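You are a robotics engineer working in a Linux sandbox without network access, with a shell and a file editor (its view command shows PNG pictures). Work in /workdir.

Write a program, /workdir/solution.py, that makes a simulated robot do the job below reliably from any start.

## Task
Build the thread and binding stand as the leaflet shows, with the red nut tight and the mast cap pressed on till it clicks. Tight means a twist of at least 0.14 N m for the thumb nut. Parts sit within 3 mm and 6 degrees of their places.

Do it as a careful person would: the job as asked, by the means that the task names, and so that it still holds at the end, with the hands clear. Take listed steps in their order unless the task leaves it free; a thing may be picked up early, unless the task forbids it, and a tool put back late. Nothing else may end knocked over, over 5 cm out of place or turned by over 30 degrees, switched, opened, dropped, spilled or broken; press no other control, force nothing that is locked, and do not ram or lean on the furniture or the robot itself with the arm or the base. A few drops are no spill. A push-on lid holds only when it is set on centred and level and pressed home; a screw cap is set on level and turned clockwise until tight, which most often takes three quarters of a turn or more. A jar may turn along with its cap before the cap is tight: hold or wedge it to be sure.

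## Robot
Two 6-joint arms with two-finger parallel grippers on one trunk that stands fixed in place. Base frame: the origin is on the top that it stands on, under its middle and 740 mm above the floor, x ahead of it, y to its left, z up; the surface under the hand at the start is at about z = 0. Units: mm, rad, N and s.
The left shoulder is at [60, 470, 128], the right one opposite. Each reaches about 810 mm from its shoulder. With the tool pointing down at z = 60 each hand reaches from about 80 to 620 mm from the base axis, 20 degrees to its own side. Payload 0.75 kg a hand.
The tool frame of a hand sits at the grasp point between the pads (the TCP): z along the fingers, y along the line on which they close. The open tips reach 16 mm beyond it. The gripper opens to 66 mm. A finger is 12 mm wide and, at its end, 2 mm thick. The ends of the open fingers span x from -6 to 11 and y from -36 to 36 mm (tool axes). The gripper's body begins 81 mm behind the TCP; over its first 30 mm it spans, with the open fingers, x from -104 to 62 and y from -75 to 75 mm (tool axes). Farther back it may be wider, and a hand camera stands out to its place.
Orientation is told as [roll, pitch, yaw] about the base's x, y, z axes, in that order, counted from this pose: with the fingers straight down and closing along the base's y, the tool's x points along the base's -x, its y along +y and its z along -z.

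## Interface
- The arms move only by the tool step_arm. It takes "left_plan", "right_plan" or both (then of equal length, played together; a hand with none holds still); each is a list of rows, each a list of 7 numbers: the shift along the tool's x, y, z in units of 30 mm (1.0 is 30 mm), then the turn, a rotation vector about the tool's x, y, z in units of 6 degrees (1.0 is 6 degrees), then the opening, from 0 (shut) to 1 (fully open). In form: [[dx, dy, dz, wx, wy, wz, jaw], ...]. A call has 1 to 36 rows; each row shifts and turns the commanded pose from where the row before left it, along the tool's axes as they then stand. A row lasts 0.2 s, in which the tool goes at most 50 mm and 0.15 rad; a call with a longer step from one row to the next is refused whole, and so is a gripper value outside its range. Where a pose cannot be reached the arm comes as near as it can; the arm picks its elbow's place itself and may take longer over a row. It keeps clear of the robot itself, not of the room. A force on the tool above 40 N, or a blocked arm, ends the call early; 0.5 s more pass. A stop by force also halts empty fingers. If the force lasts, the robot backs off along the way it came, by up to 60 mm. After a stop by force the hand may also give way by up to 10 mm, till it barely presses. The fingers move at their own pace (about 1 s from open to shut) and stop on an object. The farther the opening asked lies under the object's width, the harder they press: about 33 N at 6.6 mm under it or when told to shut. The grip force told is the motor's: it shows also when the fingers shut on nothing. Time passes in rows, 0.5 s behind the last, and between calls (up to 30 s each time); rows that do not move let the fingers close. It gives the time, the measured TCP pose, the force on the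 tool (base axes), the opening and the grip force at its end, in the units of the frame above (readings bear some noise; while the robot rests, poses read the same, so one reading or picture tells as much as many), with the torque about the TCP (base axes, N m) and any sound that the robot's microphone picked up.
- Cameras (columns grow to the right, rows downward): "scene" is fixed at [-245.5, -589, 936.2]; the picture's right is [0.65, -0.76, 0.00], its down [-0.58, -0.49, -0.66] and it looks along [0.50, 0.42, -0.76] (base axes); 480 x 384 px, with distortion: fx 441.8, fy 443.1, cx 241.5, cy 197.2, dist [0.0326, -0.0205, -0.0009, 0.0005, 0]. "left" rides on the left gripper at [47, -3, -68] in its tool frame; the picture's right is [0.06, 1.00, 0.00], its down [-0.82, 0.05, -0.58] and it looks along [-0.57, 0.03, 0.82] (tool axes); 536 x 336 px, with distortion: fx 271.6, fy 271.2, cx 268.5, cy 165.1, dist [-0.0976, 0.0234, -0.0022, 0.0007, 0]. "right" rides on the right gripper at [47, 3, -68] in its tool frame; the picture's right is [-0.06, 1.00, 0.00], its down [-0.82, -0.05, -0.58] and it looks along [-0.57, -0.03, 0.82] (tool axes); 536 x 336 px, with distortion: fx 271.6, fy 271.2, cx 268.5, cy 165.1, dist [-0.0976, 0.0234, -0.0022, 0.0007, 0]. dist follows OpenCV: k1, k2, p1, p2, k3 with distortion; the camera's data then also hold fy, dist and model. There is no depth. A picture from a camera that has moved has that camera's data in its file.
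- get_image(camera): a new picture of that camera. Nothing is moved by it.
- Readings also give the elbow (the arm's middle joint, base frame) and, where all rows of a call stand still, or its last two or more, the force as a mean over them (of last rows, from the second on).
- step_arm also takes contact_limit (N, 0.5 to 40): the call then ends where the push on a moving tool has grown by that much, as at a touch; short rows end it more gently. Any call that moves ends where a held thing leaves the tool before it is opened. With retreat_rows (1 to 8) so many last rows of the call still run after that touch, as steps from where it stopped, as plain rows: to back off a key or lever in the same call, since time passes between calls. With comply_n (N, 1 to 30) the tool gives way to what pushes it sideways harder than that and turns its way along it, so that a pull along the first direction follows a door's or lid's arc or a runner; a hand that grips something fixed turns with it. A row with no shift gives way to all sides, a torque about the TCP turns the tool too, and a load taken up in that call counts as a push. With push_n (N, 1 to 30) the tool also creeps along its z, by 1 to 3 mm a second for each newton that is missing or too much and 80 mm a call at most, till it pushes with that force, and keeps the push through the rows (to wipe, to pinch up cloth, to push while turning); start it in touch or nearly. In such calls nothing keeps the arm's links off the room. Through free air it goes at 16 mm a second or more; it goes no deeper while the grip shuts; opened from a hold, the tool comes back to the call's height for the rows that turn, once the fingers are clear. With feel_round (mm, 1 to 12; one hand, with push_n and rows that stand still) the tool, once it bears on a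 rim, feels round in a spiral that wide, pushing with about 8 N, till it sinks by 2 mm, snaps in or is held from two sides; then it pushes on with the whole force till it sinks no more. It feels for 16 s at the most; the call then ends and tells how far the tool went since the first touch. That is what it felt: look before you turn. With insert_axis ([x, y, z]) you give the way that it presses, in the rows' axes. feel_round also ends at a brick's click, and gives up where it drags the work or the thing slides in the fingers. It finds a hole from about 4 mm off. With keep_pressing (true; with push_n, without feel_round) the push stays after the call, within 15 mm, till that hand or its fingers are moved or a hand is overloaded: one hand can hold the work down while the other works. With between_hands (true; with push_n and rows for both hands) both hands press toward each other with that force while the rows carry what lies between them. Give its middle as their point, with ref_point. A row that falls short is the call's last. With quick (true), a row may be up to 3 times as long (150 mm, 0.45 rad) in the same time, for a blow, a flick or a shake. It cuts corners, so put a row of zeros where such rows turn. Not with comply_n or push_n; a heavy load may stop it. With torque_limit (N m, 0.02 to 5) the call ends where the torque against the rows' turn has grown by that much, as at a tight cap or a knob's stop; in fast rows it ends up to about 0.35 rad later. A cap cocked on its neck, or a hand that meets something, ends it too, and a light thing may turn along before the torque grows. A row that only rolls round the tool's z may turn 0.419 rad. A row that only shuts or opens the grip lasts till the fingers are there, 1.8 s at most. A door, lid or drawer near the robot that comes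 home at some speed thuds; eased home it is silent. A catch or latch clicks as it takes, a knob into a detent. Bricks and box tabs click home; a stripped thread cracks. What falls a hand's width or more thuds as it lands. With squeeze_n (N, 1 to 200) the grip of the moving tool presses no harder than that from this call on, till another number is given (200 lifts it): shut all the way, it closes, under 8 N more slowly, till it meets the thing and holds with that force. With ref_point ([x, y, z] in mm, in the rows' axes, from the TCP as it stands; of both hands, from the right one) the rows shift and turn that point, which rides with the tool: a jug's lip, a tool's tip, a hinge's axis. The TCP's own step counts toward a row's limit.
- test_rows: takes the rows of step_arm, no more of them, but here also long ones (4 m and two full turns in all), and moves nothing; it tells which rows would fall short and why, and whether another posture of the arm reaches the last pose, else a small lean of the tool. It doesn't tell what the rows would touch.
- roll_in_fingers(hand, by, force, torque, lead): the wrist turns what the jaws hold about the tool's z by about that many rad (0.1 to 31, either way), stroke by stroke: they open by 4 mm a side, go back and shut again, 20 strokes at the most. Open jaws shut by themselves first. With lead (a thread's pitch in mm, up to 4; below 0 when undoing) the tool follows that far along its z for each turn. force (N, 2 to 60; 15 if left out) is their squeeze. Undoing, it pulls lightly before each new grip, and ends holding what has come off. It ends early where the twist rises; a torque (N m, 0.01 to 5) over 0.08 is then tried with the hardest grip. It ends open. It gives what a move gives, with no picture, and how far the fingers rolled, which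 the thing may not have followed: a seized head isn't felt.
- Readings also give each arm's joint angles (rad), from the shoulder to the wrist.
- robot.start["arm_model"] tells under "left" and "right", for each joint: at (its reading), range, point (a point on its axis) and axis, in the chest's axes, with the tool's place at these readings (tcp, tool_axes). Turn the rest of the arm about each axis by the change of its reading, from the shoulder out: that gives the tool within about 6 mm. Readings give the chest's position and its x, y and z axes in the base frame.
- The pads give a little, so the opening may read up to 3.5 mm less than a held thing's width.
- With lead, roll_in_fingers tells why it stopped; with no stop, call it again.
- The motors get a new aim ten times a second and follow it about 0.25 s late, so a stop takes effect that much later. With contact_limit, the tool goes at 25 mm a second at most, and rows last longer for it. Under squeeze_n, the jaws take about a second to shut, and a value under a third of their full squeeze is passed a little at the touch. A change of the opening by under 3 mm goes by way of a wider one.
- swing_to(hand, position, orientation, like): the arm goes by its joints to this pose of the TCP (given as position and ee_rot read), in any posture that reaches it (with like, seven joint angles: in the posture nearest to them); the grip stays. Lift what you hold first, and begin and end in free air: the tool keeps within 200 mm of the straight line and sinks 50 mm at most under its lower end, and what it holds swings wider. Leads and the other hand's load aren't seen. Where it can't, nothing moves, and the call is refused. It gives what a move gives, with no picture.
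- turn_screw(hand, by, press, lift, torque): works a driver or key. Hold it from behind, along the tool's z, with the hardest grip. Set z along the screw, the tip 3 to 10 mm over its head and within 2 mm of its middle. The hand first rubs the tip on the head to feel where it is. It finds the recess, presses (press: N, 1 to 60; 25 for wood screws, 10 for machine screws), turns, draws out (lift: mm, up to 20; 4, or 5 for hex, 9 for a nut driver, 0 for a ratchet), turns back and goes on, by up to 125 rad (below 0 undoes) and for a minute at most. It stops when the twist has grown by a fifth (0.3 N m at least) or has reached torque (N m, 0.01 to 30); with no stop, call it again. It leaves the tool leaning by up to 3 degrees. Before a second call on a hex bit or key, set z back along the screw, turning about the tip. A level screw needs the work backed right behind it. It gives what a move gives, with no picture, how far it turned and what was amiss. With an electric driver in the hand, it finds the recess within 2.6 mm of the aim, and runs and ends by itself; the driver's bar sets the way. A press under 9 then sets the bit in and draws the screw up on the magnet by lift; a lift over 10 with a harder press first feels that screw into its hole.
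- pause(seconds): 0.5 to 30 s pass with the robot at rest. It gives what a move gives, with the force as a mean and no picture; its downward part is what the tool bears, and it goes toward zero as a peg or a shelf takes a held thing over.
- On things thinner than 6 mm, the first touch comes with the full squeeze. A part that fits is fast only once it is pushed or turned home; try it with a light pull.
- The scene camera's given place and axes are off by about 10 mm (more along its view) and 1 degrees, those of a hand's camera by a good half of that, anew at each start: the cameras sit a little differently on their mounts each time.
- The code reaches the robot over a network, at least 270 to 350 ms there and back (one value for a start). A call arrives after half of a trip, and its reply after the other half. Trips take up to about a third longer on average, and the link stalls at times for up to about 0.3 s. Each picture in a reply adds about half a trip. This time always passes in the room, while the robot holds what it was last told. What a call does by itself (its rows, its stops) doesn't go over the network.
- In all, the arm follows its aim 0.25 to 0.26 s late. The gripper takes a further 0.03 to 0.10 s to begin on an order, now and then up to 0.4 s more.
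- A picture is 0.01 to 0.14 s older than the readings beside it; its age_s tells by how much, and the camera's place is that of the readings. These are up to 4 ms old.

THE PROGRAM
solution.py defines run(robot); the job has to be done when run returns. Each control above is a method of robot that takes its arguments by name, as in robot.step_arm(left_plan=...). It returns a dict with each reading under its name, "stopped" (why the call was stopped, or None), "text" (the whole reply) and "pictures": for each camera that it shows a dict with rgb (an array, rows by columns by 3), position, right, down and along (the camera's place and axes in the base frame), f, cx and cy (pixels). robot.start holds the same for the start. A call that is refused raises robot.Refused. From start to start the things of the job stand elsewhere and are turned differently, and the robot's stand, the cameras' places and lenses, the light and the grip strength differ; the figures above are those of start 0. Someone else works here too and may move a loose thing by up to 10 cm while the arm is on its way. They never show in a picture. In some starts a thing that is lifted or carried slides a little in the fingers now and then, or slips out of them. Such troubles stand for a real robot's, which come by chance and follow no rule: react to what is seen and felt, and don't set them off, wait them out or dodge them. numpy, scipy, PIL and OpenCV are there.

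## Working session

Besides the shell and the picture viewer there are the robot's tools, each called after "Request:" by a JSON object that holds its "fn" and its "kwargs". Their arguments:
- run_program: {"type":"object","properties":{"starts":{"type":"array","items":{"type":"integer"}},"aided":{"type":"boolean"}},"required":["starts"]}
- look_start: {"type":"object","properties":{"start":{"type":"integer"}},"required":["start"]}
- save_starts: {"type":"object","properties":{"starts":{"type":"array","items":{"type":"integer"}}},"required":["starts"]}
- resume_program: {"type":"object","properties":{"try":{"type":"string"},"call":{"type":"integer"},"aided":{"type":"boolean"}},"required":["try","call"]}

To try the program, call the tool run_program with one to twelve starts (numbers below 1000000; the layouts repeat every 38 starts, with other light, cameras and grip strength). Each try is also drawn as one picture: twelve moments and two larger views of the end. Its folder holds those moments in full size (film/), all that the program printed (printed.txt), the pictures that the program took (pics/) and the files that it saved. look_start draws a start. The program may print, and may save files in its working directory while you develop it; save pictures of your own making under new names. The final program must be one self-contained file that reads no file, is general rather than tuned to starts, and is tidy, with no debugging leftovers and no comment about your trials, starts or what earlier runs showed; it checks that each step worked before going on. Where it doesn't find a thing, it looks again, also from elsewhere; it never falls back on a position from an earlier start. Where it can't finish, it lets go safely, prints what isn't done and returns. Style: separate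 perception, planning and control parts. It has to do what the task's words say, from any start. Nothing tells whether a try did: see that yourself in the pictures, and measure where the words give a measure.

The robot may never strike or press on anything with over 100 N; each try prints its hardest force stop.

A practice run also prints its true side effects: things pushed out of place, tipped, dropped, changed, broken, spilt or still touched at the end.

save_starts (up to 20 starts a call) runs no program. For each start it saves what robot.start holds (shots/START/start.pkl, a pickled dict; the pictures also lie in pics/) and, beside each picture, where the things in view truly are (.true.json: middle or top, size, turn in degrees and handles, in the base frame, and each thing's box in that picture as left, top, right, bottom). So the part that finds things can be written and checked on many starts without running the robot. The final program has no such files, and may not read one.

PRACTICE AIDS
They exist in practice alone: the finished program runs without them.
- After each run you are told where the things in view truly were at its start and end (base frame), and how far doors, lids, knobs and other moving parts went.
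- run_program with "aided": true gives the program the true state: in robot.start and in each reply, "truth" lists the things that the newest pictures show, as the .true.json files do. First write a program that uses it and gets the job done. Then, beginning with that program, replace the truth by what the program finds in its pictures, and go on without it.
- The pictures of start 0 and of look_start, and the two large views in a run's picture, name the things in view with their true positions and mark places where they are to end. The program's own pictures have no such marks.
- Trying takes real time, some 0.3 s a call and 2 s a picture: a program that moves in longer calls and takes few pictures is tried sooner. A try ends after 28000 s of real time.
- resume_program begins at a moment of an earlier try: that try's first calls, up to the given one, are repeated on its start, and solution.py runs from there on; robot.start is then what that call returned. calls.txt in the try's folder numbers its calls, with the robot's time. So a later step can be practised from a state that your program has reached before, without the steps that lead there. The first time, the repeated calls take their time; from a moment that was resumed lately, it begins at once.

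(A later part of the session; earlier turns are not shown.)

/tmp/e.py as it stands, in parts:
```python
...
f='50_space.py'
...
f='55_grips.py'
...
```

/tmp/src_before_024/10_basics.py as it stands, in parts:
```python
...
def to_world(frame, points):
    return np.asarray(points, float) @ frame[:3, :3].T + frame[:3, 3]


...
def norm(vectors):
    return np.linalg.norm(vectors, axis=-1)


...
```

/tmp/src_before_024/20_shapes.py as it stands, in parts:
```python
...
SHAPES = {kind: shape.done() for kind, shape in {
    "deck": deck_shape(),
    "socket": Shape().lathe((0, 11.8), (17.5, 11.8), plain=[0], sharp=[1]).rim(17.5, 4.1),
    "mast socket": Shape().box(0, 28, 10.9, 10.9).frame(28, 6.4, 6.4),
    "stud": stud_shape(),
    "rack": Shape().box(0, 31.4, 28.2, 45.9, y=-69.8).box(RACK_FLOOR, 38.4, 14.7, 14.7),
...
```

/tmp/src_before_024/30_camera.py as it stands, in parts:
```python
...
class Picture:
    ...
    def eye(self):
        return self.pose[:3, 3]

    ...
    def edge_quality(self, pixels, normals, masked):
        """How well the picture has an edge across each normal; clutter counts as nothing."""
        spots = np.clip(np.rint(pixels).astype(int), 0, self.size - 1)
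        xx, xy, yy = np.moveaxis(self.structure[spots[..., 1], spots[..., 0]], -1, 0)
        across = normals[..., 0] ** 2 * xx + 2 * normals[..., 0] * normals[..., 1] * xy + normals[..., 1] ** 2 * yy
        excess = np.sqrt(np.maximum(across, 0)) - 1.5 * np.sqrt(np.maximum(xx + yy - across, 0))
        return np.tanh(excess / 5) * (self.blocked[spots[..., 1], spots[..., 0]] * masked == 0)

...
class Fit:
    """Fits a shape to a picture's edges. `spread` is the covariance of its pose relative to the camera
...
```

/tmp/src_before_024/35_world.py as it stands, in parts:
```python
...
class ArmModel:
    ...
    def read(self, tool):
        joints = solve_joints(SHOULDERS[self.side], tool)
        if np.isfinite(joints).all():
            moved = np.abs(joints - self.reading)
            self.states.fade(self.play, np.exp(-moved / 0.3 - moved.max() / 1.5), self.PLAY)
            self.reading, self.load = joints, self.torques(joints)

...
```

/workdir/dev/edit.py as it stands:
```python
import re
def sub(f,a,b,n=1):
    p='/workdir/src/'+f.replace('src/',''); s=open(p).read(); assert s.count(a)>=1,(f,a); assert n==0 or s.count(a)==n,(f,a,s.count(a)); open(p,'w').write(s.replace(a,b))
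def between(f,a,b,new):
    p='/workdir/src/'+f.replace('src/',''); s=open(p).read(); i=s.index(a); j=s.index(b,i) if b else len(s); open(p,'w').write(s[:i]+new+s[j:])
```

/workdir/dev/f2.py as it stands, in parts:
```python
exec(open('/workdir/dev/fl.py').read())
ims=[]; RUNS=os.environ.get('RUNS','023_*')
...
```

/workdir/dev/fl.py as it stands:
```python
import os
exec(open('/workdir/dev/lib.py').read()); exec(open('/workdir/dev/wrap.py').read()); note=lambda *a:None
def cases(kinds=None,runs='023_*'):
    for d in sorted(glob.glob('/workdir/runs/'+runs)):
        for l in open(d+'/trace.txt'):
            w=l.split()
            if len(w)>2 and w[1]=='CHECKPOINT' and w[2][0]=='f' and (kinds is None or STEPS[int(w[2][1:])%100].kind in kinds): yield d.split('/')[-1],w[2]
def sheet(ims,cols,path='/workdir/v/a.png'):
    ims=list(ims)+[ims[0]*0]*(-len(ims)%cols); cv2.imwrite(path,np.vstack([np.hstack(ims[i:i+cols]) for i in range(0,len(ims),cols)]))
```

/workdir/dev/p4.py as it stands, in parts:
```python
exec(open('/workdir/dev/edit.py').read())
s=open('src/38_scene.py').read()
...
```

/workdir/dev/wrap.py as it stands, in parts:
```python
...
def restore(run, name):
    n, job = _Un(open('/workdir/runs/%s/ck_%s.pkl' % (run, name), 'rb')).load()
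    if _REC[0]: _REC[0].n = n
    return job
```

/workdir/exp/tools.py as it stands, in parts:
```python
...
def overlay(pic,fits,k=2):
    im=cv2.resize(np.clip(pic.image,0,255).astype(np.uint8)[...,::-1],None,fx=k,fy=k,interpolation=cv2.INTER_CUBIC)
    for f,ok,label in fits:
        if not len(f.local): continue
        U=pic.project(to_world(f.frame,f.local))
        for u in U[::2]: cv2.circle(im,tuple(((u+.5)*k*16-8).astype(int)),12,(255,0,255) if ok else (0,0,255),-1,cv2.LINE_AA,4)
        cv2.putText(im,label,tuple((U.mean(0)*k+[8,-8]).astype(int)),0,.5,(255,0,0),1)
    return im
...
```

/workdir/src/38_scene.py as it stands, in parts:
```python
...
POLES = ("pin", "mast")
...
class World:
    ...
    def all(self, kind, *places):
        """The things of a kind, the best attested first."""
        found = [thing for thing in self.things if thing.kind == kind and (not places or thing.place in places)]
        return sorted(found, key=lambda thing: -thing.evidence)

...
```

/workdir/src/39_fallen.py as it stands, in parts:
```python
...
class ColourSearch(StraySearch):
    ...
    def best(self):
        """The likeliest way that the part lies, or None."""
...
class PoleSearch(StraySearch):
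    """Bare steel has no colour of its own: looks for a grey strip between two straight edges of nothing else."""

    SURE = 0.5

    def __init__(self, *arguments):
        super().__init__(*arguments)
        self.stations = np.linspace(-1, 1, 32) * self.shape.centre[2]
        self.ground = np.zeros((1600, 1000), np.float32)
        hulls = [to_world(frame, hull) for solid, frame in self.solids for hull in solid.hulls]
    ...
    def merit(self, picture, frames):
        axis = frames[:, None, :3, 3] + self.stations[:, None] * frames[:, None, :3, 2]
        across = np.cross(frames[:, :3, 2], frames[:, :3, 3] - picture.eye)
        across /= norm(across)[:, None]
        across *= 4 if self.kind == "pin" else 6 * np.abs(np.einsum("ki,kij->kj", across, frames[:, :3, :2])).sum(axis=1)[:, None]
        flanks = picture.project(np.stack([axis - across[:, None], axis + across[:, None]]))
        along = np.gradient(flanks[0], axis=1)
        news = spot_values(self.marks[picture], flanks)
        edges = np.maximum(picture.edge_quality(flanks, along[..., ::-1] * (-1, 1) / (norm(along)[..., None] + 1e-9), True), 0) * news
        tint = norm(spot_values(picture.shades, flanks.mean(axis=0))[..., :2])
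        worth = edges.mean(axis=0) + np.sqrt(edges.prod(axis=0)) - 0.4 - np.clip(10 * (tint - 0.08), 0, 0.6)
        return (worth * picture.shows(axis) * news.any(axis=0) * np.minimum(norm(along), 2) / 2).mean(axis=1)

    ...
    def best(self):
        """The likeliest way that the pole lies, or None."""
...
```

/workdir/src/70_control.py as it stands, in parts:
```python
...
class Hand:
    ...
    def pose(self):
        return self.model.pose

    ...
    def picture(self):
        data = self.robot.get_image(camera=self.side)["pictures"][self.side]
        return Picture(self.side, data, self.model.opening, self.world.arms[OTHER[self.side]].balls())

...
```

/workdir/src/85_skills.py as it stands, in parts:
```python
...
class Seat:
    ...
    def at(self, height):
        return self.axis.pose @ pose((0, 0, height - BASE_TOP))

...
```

```bash
cd /workdir; for s in 2 4 10 13; do echo "#### $s"; grep -E "=====|SETBACK|CRASH|DROP|stray|GAVE|carry|placed" runs/024_start$s/trace.txt | cut -c1-150 | head -48; done
```

```text
#### 2
42 ===== 10.0 felt
42 carry right -1.5 [ 409.52 -451.07    0.  ] 17.5 0.0 False
54 DROP felt 9 19 [ 379.38 -170.12  110.82] thud
62 stray felt [ 360.36 -147.01  118.97] (True, array([ 389.54, -195.47,    7.16]), array([-0.01, -0.  ,  1.  ]))
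62 SETBACK the felt is out of reach
62 SETBACK the felt is out of reach
62 SETBACK the felt is out of reach
62 SETBACK the felt is out of reach
62 GAVE UP the felt is out of reach
64 ===== 11.0 disc
64 carry right -1.199 [ 281.21 -240.73   -0.  ] 22.0 0.0 False
74 DROP disc 4 15 [ 287.27 -220.29  102.66] thud
82 carry right -1.197 [ 284.62 -235.44   -0.  ] 22.0 0.0 False
125 placed disc 3 True [-0.19 -0.55 23.83] [-0.19 -0.46]
125 SETBACK the disc is not home
125 carry right -1.549 [289.98 -71.14  23.81] 22.0 0.0 False
147 placed disc 3 True [ 0.14 -0.39 22.86] [-0.2  0.4]
147 SETBACK the disc is not home
147 carry right -1.59 [290.33 -70.99  22.85] 22.0 0.0 False
170 placed disc 3 True [-0.26 -0.04 23.03] [-0.2   0.15]
170 SETBACK the disc is not home
170 carry right -1.575 [289.96 -70.63  23.02] 22.0 0.0 False
193 placed disc 3 True [ 0.15 -0.14 23.21] [-0.16 -0.08]
193 SETBACK the disc is not home
193 GAVE UP the disc is not home
198 ===== 12.0 roll
198 carry right -3.433 [ 228.43 -462.88    0.  ] 27.849 7.959 False
209 DROP roll 8 23 [ 307.33 -377.42   88.97] 
217 stray roll [ 316.95 -357.51   94.41] (True, array([ 299.73, -377.57,   18.12]), array([-0.12,  0.07,  0.99]))
217 carry right -3.31 [ 301.06 -378.38    7.23] 27.849 7.959 False
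257 placed roll 3 True [ 0.96 -0.81 26.88] [-0.41  0.1 ]
257 SETBACK the roll is not home
257 SETBACK the roll is out of reach
257 SETBACK the roll is out of reach
257 SETBACK the roll is out of reach
257 GAVE UP the roll is out of reach
261 ===== 13.0 disc
261 GAVE UP the disc is out of reach
261 ===== 14.0 collar
261 carry right -1.557 [ 342.42 -405.74    0.01] 19.5 0.0 False
271 DROP collar 0 17 [ 341.55 -405.41   49.25] 
279 carry right -1.558 [ 341.4  -405.38   -0.  ] 19.5 0.0 False
357 placed collar 0 True [ 0.01  0.01 71.99] [0. 0.]
357 SETBACK the collar is not on the stand
369 stray collar [290.17 -70.65  72.04] (True, array([290.79, -70.65,  45.17]), array([ 0.02, -0.02,  1.  ]))
369 SETBACK the collar is out of reach
369 SETBACK the collar is out of reach
369 SETBACK the collar is out of reach
#### 4
42 ===== 10.0 felt
42 carry right -1.565 [ 565.59 -439.8     0.  ] 17.5 0.0 False
54 DROP felt 4 17 [ 500.12 -294.54   83.03] 
62 stray felt [ 483.85 -270.24   93.02] (True, array([ 514.23, -310.73,   20.57]), array([0.24, 0.51, 0.83]))
62 carry right -2.542 [ 513.28 -312.77   17.27] 18.827 9.948 False
98 placed felt 1 True [ 0.05  0.15 24.5 ] [ 0.15 -0.06]
98 ===== 11.0 disc
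98 carry right -1.519 [ 506.42 -329.44   -0.  ] 22.0 0.0 False
110 DROP disc 0 15 [ 507.01 -328.89   54.63] 
118 carry right -1.515 [ 507.01 -329.02   -0.  ] 22.0 0.0 False
159 placed disc 1 True [-0.03 -0.29 31.29] [ 0.27 -0.07]
159 ===== 12.0 roll
159 carry right -3.212 [ 312.2 -563.8    0. ] 27.849 7.959 False
171 DROP roll 9 19 [ 401.26 -295.13  111.96] 
179 stray roll [ 397.24 -265.65  118.94] (True, array([ 408.82, -323.63,   13.69]), array([0.05, 0.01, 1.  ]))
179 carry right -3.36 [ 408.33 -323.71    2.7 ] 27.849 7.959 False
211 placed roll 1 True [ 0.55 -0.23 35.39] [0.3 0.3]
211 ===== 13.0 disc
211 carry right -1.516 [ 330.07 -334.17   -0.02] 22.0 0.0 False
223 DROP disc 0 15 [ 331.5  -332.87   59.16] 
231 carry right -1.49 [ 329.29 -333.73   -0.  ] 22.0 0.0 False
263 placed disc 1 True [ 0.12  0.21 56.17] [ 0.2  -0.01]
263 ===== 14.0 collar
263 carry right -1.647 [168.76 -70.28   0.  ] 19.5 0.0 False
278 DROP collar 3 12 [ 277.29 -108.48   93.64] 
288 carry right -2.466 [263.71 -91.49  -0.  ] 19.5 0.0 False
321 placed collar 1 True [ 0.   -0.01 71.87] [-0.04 -0.05]
321 ===== 15.0 nut
321 carry right -1.509 [468.19 -38.66   0.  ] 21.133 9.948 [170. -60.]
325 GAVE UP the nut is not where it was
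#### 10
42 ===== 10.0 felt
42 carry right -1.467 [ 449.9  -450.42    0.  ] 17.5 0.0 False
54 DROP felt 0 14 [ 436.94 -401.8    46.83] 
62 carry right -1.468 [ 448.49 -444.07    0.  ] 17.5 0.0 False
96 placed felt 1 True [ 0.17  0.03 23.99] [ 0.13 -0.03]
96 ===== 11.0 disc
96 carry right -1.44 [ 422.46 -293.91   -0.01] 22.0 0.0 False
108 DROP disc 2 14 [ 368.93 -249.74   99.65] 
116 stray disc [ 348.89 -238.47  120.79] (True, array([ 395.84, -262.25,   13.82]), array([ 0.13, -0.  ,  0.99]))
116 carry right -1.437 [ 394.88 -262.22    6.38] 22.0 0.0 False
149 placed disc 1 True [-0.32 -0.22 31.47] [-0.07 -0.19]
149 ===== 12.0 roll
149 carry right -3.252 [ -17.55 -238.97    0.  ] 27.849 7.959 False
164 DROP roll 2 16 [  52.77 -196.94   57.88] 
174 carry right -3.225 [  22.85 -211.71   -0.  ] 27.849 7.959 False
208 placed roll 1 True [-0.24  0.04 35.07] [-0.01  0.37]
208 ===== 13.0 disc
208 carry right -2.249 [ 204.47 -423.49   -0.  ] 22.0 0.0 False
223 DROP disc 8 15 [ 279.33 -225.96  189.04] 
231 stray disc [ 278.47 -224.39  189.11] (True, array([ 292.77, -344.55,   23.15]), array([ 0.05, -0.26,  0.96]))
239 stray disc [ 292.77 -344.55   23.15] (True, array([ 293.26, -343.6 ,   22.78]), array([ 0.05, -0.25,  0.97]))
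239 carry right -1.782 [ 292.87 -341.71   15.53] 22.0 0.0 False
273 placed disc 1 True [-0.17 -0.07 56.48] [ 0.17 -0.15]
273 ===== 14.0 collar
273 carry right -2.143 [ 171.01 -251.35   -0.  ] 19.5 0.0 False
288 DROP collar 3 14 [ 184.06 -244.02   71.02] 
296 carry right -2.178 [ 170.2 -246.8   -0. ] 19.5 0.0 False
329 placed collar 1 True [ 0.11 -0.02 71.86] [ 0.02 -0.03]
329 ===== 15.0 nut
329 carry right -1.317 [ 111.64 -278.18    0.01] 20.5 0.0 False
344 DROP nut 2 11 [ 190.38 -232.83   84.84] 
352 carry right -1.454 [ 160.43 -244.47    0.  ] 20.5 0.0 False
417 placed nut 1 True [ 0.   -0.22 85.84] [ 0.82 -0.99]
#### 13
42 ===== 10.0 felt
42 carry right -1.625 [ 419.8  -349.36    0.  ] 17.5 0.0 False
54 DROP felt 1 18 [ 420.96 -349.78   82.53] 
62 carry right -1.633 [ 420.67 -349.92    0.  ] 17.5 0.0 False
104 placed felt 1 True [ 0.06 -0.32 24.02] [-0.07  0.02]
104 ===== 11.0 disc
104 carry right -1.655 [ 455.59 -185.26   -0.01] 22.0 0.0 False
116 DROP disc 7 15 [394.76 -67.09 118.65] 
126 stray disc [374.31 -44.8  129.62] (True, array([417.91, -93.5 ,  16.83]), array([ 0.15, -0.1 ,  0.98]))
126 carry right -2.042 [416.79 -92.77   9.45] 22.0 0.0 False
162 placed disc 1 True [ 0.05 -0.16 31.27] [0.25 0.02]
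162 ===== 12.0 roll
162 carry right -3.214 [ 517.8  -407.69   -0.  ] 29.172 12.715 False
174 DROP roll 1 19 [ 518.16 -330.14   47.47] 
182 carry right -3.198 [ 517.55 -368.35   -0.  ] 29.172 12.715 False
216 placed roll 1 True [ 0.58 -0.73 35.8 ] [ 0.14 -0.02]
216 ===== 13.0 disc
216 carry right -2.301 [ 173.99 -263.01   -0.01] 23.327 9.948 False
231 DROP disc 4 24 [ 234.83 -182.94   65.91] 
241 carry right -1.605 [ 222.6  -199.02   -0.  ] 22.0 0.0 False
272 placed disc 1 True [ 0.08 -0.27 56.35] [0.2  0.12]
272 ===== 14.0 collar
272 carry left -2.518 [497.23 142.2   -0.  ] 20.827 9.948 False
278 GAVE UP the collar is not where it was
280 ===== 15.0 nut
280 carry left -2.694 [503.86  31.57   0.01] 21.275 19.897 [ 110. -140.]
298 carry right -1.405 [ 110.14 -141.98   -0.  ] 20.5 0.0 False
311 DROP nut 8 15 [227.28 -41.69 102.69] thud
321 carry right -1.481 [214.34 -54.62   0.  ] 20.5 0.0 False
399 placed nut 1 True [ 0.1   0.   85.95] [ 0.24 -0.25]
```

```bash
cd /workdir; export OMP_NUM_THREADS=1 OPENBLAS_NUM_THREADS=1; cat > dev/f3.py <<'EOF'
exec(open('/workdir/dev/fl.py').read())
ims=[]; RUNS=os.environ.get('RUNS','024_*'); N=int(os.environ.get('N',3))
C=list(cases(sys.argv[1].split(','),RUNS))
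if len(sys.argv)>2: C=[c for c in C if any((c[0][9:]+c[1]).startswith(a) for a in sys.argv[2].split(','))]
for run,ck in C:
    job=restore(run,ck); w=job.world; kind=job.kind; t0=time.time(); at=job.at[:3,3] if job.at.ndim>1 else job.at
    pics=[p for i,p in enumerate(job.pics) if all(norm(p.eye-q.eye)>20 for q in job.pics[:i])]
    w.things=[t for t in w.things if not (t.kind in POLES and t.place=='table')]
    for t in w.all('rack'): t.evidence=4
    S=(PoleSearch if kind in POLES else ColourSearch)(w,pics,kind,at); S.options=[]; S.guesses=[]; f=S.best()
    print(run[4:],ck,kind,len(pics),'->',f and (bool(f.sure),to_world(f.pose,S.shape.centre).round(),f.pose[:3,2]),np.array([g[0] for g in S.guesses])[:3],np.sort([o[0] for o in S.options])[::-1][:3],round(time.time()-t0,1),flush=True)
    for p in (pics+pics)[:N]:
        fits=[(Fit(p,SHAPES[kind],f.pose,np.eye(6)),f.sure,'')] if f else []
        im=overlay(p,fits,1); cv2.putText(im,run[9:]+ck,(2,12),0,.5,(0,0,255))
        if os.environ.get('M'): im[~(S.marks[p]>0)]//=2
        ims.append(im)
sheet(ims,int(os.environ.get('COLS',3)),'/workdir/v/'+os.environ.get('OUT','a')+'.png')
EOF
python - <<'EOF'
exec(open('/workdir/dev/fl.py').read())
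print(list(cases(['pin','mast'],'024_*')))
EOF
python dev/f3.py pin,mast 25f5,26f1,26f7,31f1,35f4
```

```text
[('024_start23', 'f100'), ('024_start25', 'f116'), ('024_start25', 'f600'), ('024_start25', 'f700'), ('024_start26', 'f116'), ('024_start26', 'f216'), ('024_start26', 'f600'), ('024_start31', 'f100'), ('024_start31', 'f200'), ('024_start31', 'f316'), ('024_start31', 'f416'), ('024_start32', 'f100'), ('024_start33', 'f500'), ('024_start35', 'f416'), ('024_start35', 'f516'), ('024_start36', 'f516'), ('024_start36', 'f616'), ('024_start36', 'f716')]
start26 f116 mast 3 -> (True, array([401.,  58.,   6.]), array([-0., -1., -0.])) [2.83 2.83 2.73] [0.3  0.29] 9.3
start31 f100 pin 3 -> (True, array([409.,  59.,   4.]), array([ 0.02, -1.  ,  0.  ])) [2.83 2.74 2.65] [0.45 0.45] 7.4
start35 f416 mast 3 -> (True, array([406., -24.,   6.]), array([ 0.01, -1.  , -0.  ])) [1.91 1.88 1.48] [0.28 0.23] 7.0
```

```bash
cd /workdir; export OMP_NUM_THREADS=1 OPENBLAS_NUM_THREADS=1; python dev/f3.py pin,mast 25f600,26f116,31f100,32f100,35f416
```

```text
start25 f600 pin 3 -> (True, array([372., -74.,   4.]), array([-0.03,  1.  ,  0.  ])) [3.13 3.13 2.99] [0.26 0.22] 7.9
start26 f116 mast 3 -> (True, array([401.,  58.,   6.]), array([-0., -1., -0.])) [2.83 2.83 2.73] [0.3  0.29] 9.4
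start31 f100 pin 3 -> (True, array([409.,  59.,   4.]), array([ 0.02, -1.  ,  0.  ])) [2.83 2.74 2.65] [0.45 0.45] 7.4
start32 f100 pin 3 -> (True, array([366., 157.,   4.]), array([-0.01,  1.  ,  0.  ])) [2.9  2.89 2.78] [0.42 0.42] 7.8
start35 f416 mast 3 -> (True, array([406., -24.,   6.]), array([ 0.01, -1.  , -0.  ])) [1.91 1.88 1.48] [0.28 0.23] 6.8
```

View /workdir/v/a.png

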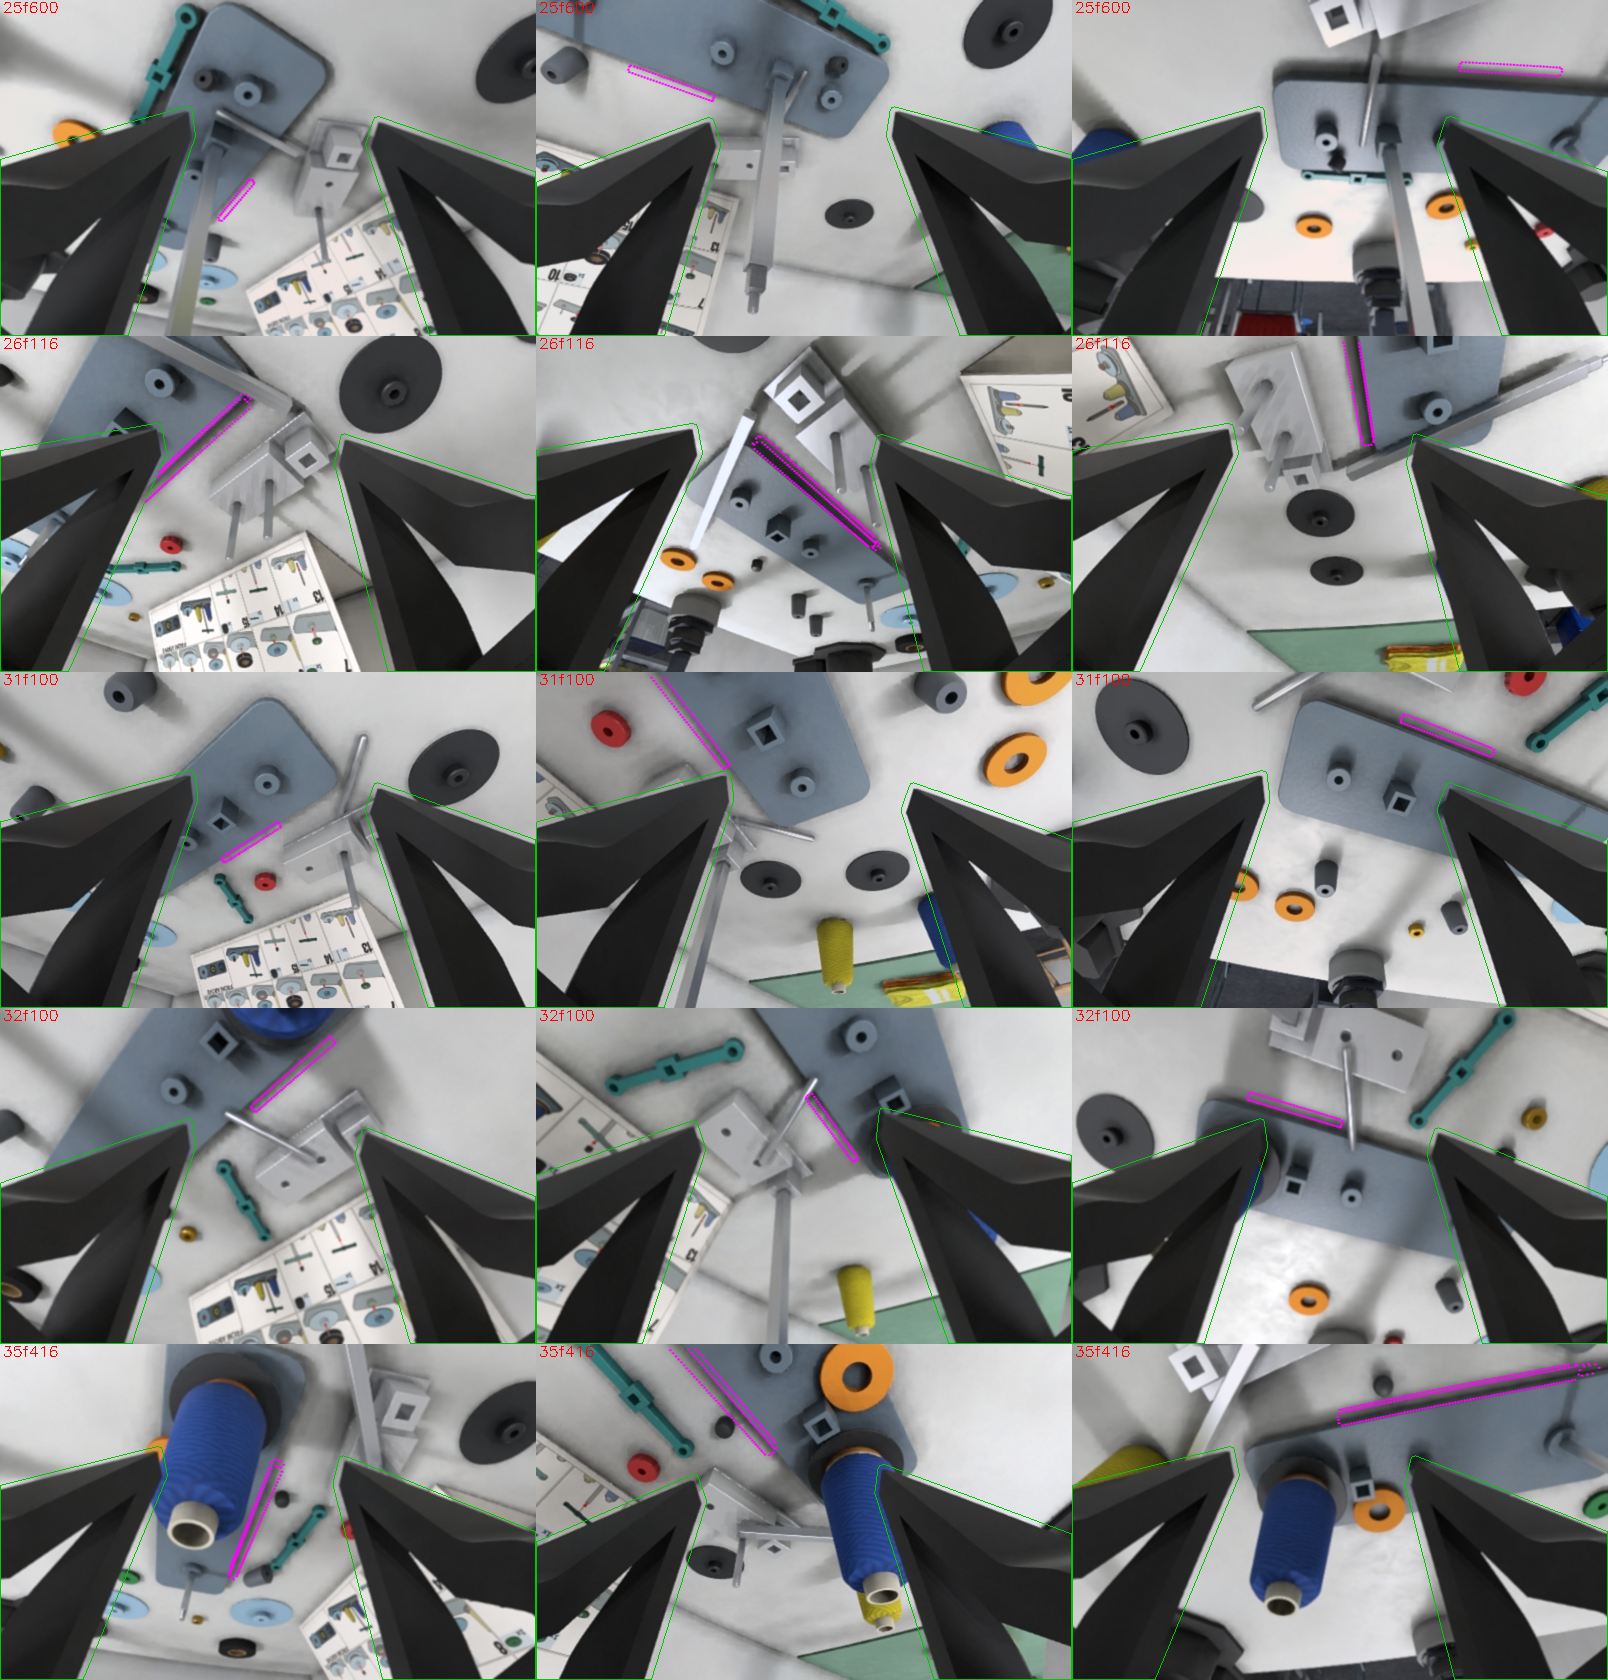

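```bash
cd /workdir; export OMP_NUM_THREADS=1 OPENBLAS_NUM_THREADS=1; cat > /tmp/ed.py <<'EOF'
exec(open('/workdir/dev/edit.py').read())
sub('39_fallen.py','''        edges = np.maximum(picture.edge_quality(flanks, along[..., ::-1] * (-1, 1) / (norm(along)[..., None] + 1e-9), True), 0) * news
''','''        normals = along[..., ::-1] * (-1, 1) / (norm(along)[..., None] + 1e-9)
        outward = normals * np.sign(((flanks - flanks[::-1]) * normals).sum(axis=-1))[..., None]
        sharp = picture.edge_quality(flanks, normals, True) - np.maximum(picture.edge_quality(flanks + 3.5 * outward, normals, True), 0)
        edges = np.maximum(sharp, 0) * news
''')
sub('39_fallen.py','''looks for a grey strip between two straight edges of nothing else."""''','''looks for a grey strip between two edges that are sharper than a shadow's."""''')
sub('39_fallen.py','''np.sqrt(edges.prod(axis=0)) - 0.4 -''','''np.sqrt(edges.prod(axis=0)) - 0.25 -''')
EOF
python /tmp/ed.py; (N=2 COLS=4 python dev/f3.py pin,mast 23,25,26,31f1,31f2 & N=2 COLS=4 OUT=b python dev/f3.py pin,mast 31f3,31f4,32,33,35,36; wait)
```

```text
start23 f100 pin 3 -> (True, array([387.,  82.,  17.]), array([0.01, 1.  , 0.02])) [2.05 1.94 1.93] [0.32 0.32] 8.9
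start31 f316 mast 3 -> (False, array([327., 244.,   6.]), array([-0.92,  0.39, -0.  ])) [1.14 1.14 0.79] [0.47 0.43] 9.4
start31 f416 mast 3 -> (True, array([339., 250.,   6.]), array([-0.93,  0.37, -0.  ])) [1.55 1.53 0.96] [0.4  0.38] 9.0
start25 f116 mast 3 -> (True, array([280.,  80.,  21.]), array([-0.92,  0.4 ,  0.  ])) [1.77 1.76 1.36] [0.63 0.61] 9.7
start32 f100 pin 3 -> (True, array([395., 111.,  30.]), array([0.89, 0.4 , 0.21])) [1.78 1.77 1.31] [0.45 0.45] 7.9
start25 f600 pin 3 -> (True, array([363., -58.,   4.]), array([-0., -1.,  0.])) [1.52 1.52 1.49] [0.48 0.48] 8.7
start25 f700 pin 3 -> (True, array([366., -67.,   4.]), array([-0.01,  1.  , -0.  ])) [1.67 1.58 1.48] [0.43 0.43] 6.9
start33 f500 pin 3 -> (True, array([276.,  92.,  20.]), array([-0.94, -0.05, -0.33])) [2.17 2.17 1.37] [0.61 0.61] 8.4
start35 f416 mast 3 -> (False, array([497., 130.,  37.]), array([ 0.64, -0.77, -0.  ])) [0.91 0.9  0.87] [0.35 0.35] 8.6
start26 f116 mast 3 -> (True, array([328., 173.,  21.]), array([-0.94, -0.33, -0.  ])) [1.96 1.96 1.27] [0.66 0.63] 11.3
start35 f516 mast 3 -> (False, array([407.,  24.,   6.]), array([ 0.01, -1.  ,  0.  ])) [1.13 1.1  0.97] [0.44 0.37] 9.1
start26 f216 mast 3 -> (True, array([402.,  45.,   6.]), array([ 0.01, -1.  ,  0.  ])) [1.52 1.5  1.33] [0.36 0.34] 8.5
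start26 f600 pin 3 -> (True, array([341., 173.,  19.]), array([-0.94, -0.34,  0.  ])) [2.12 2.09 1.93] [0.51 0.51] 7.3
start36 f516 mast 3 -> (False, array([269., 172.,  25.]), array([-0.93,  0.35, -0.1 ])) [1.19 1.12 1.02] [0.34 0.32] 10.3
start31 f100 pin 3 -> (True, array([402.,  58.,  16.]), array([ 0.01, -1.  ,  0.04])) [1.91 1.84 1.67] [0.44 0.43] 10.3
start36 f616 mast 3 -> (False, array([368.,   1.,   6.]), array([-0.,  1.,  0.])) [0.65 0.65 0.48] [0.29 0.29] 9.2
start31 f200 pin 3 -> (True, array([403., 123.,  16.]), array([-0.01,  1.  , -0.04])) [1.62 1.5  1.38] [0.54 0.52] 7.1
start36 f716 mast 3 -> None [0.53 0.52 0.52] [0.29 0.19] 8.5
```

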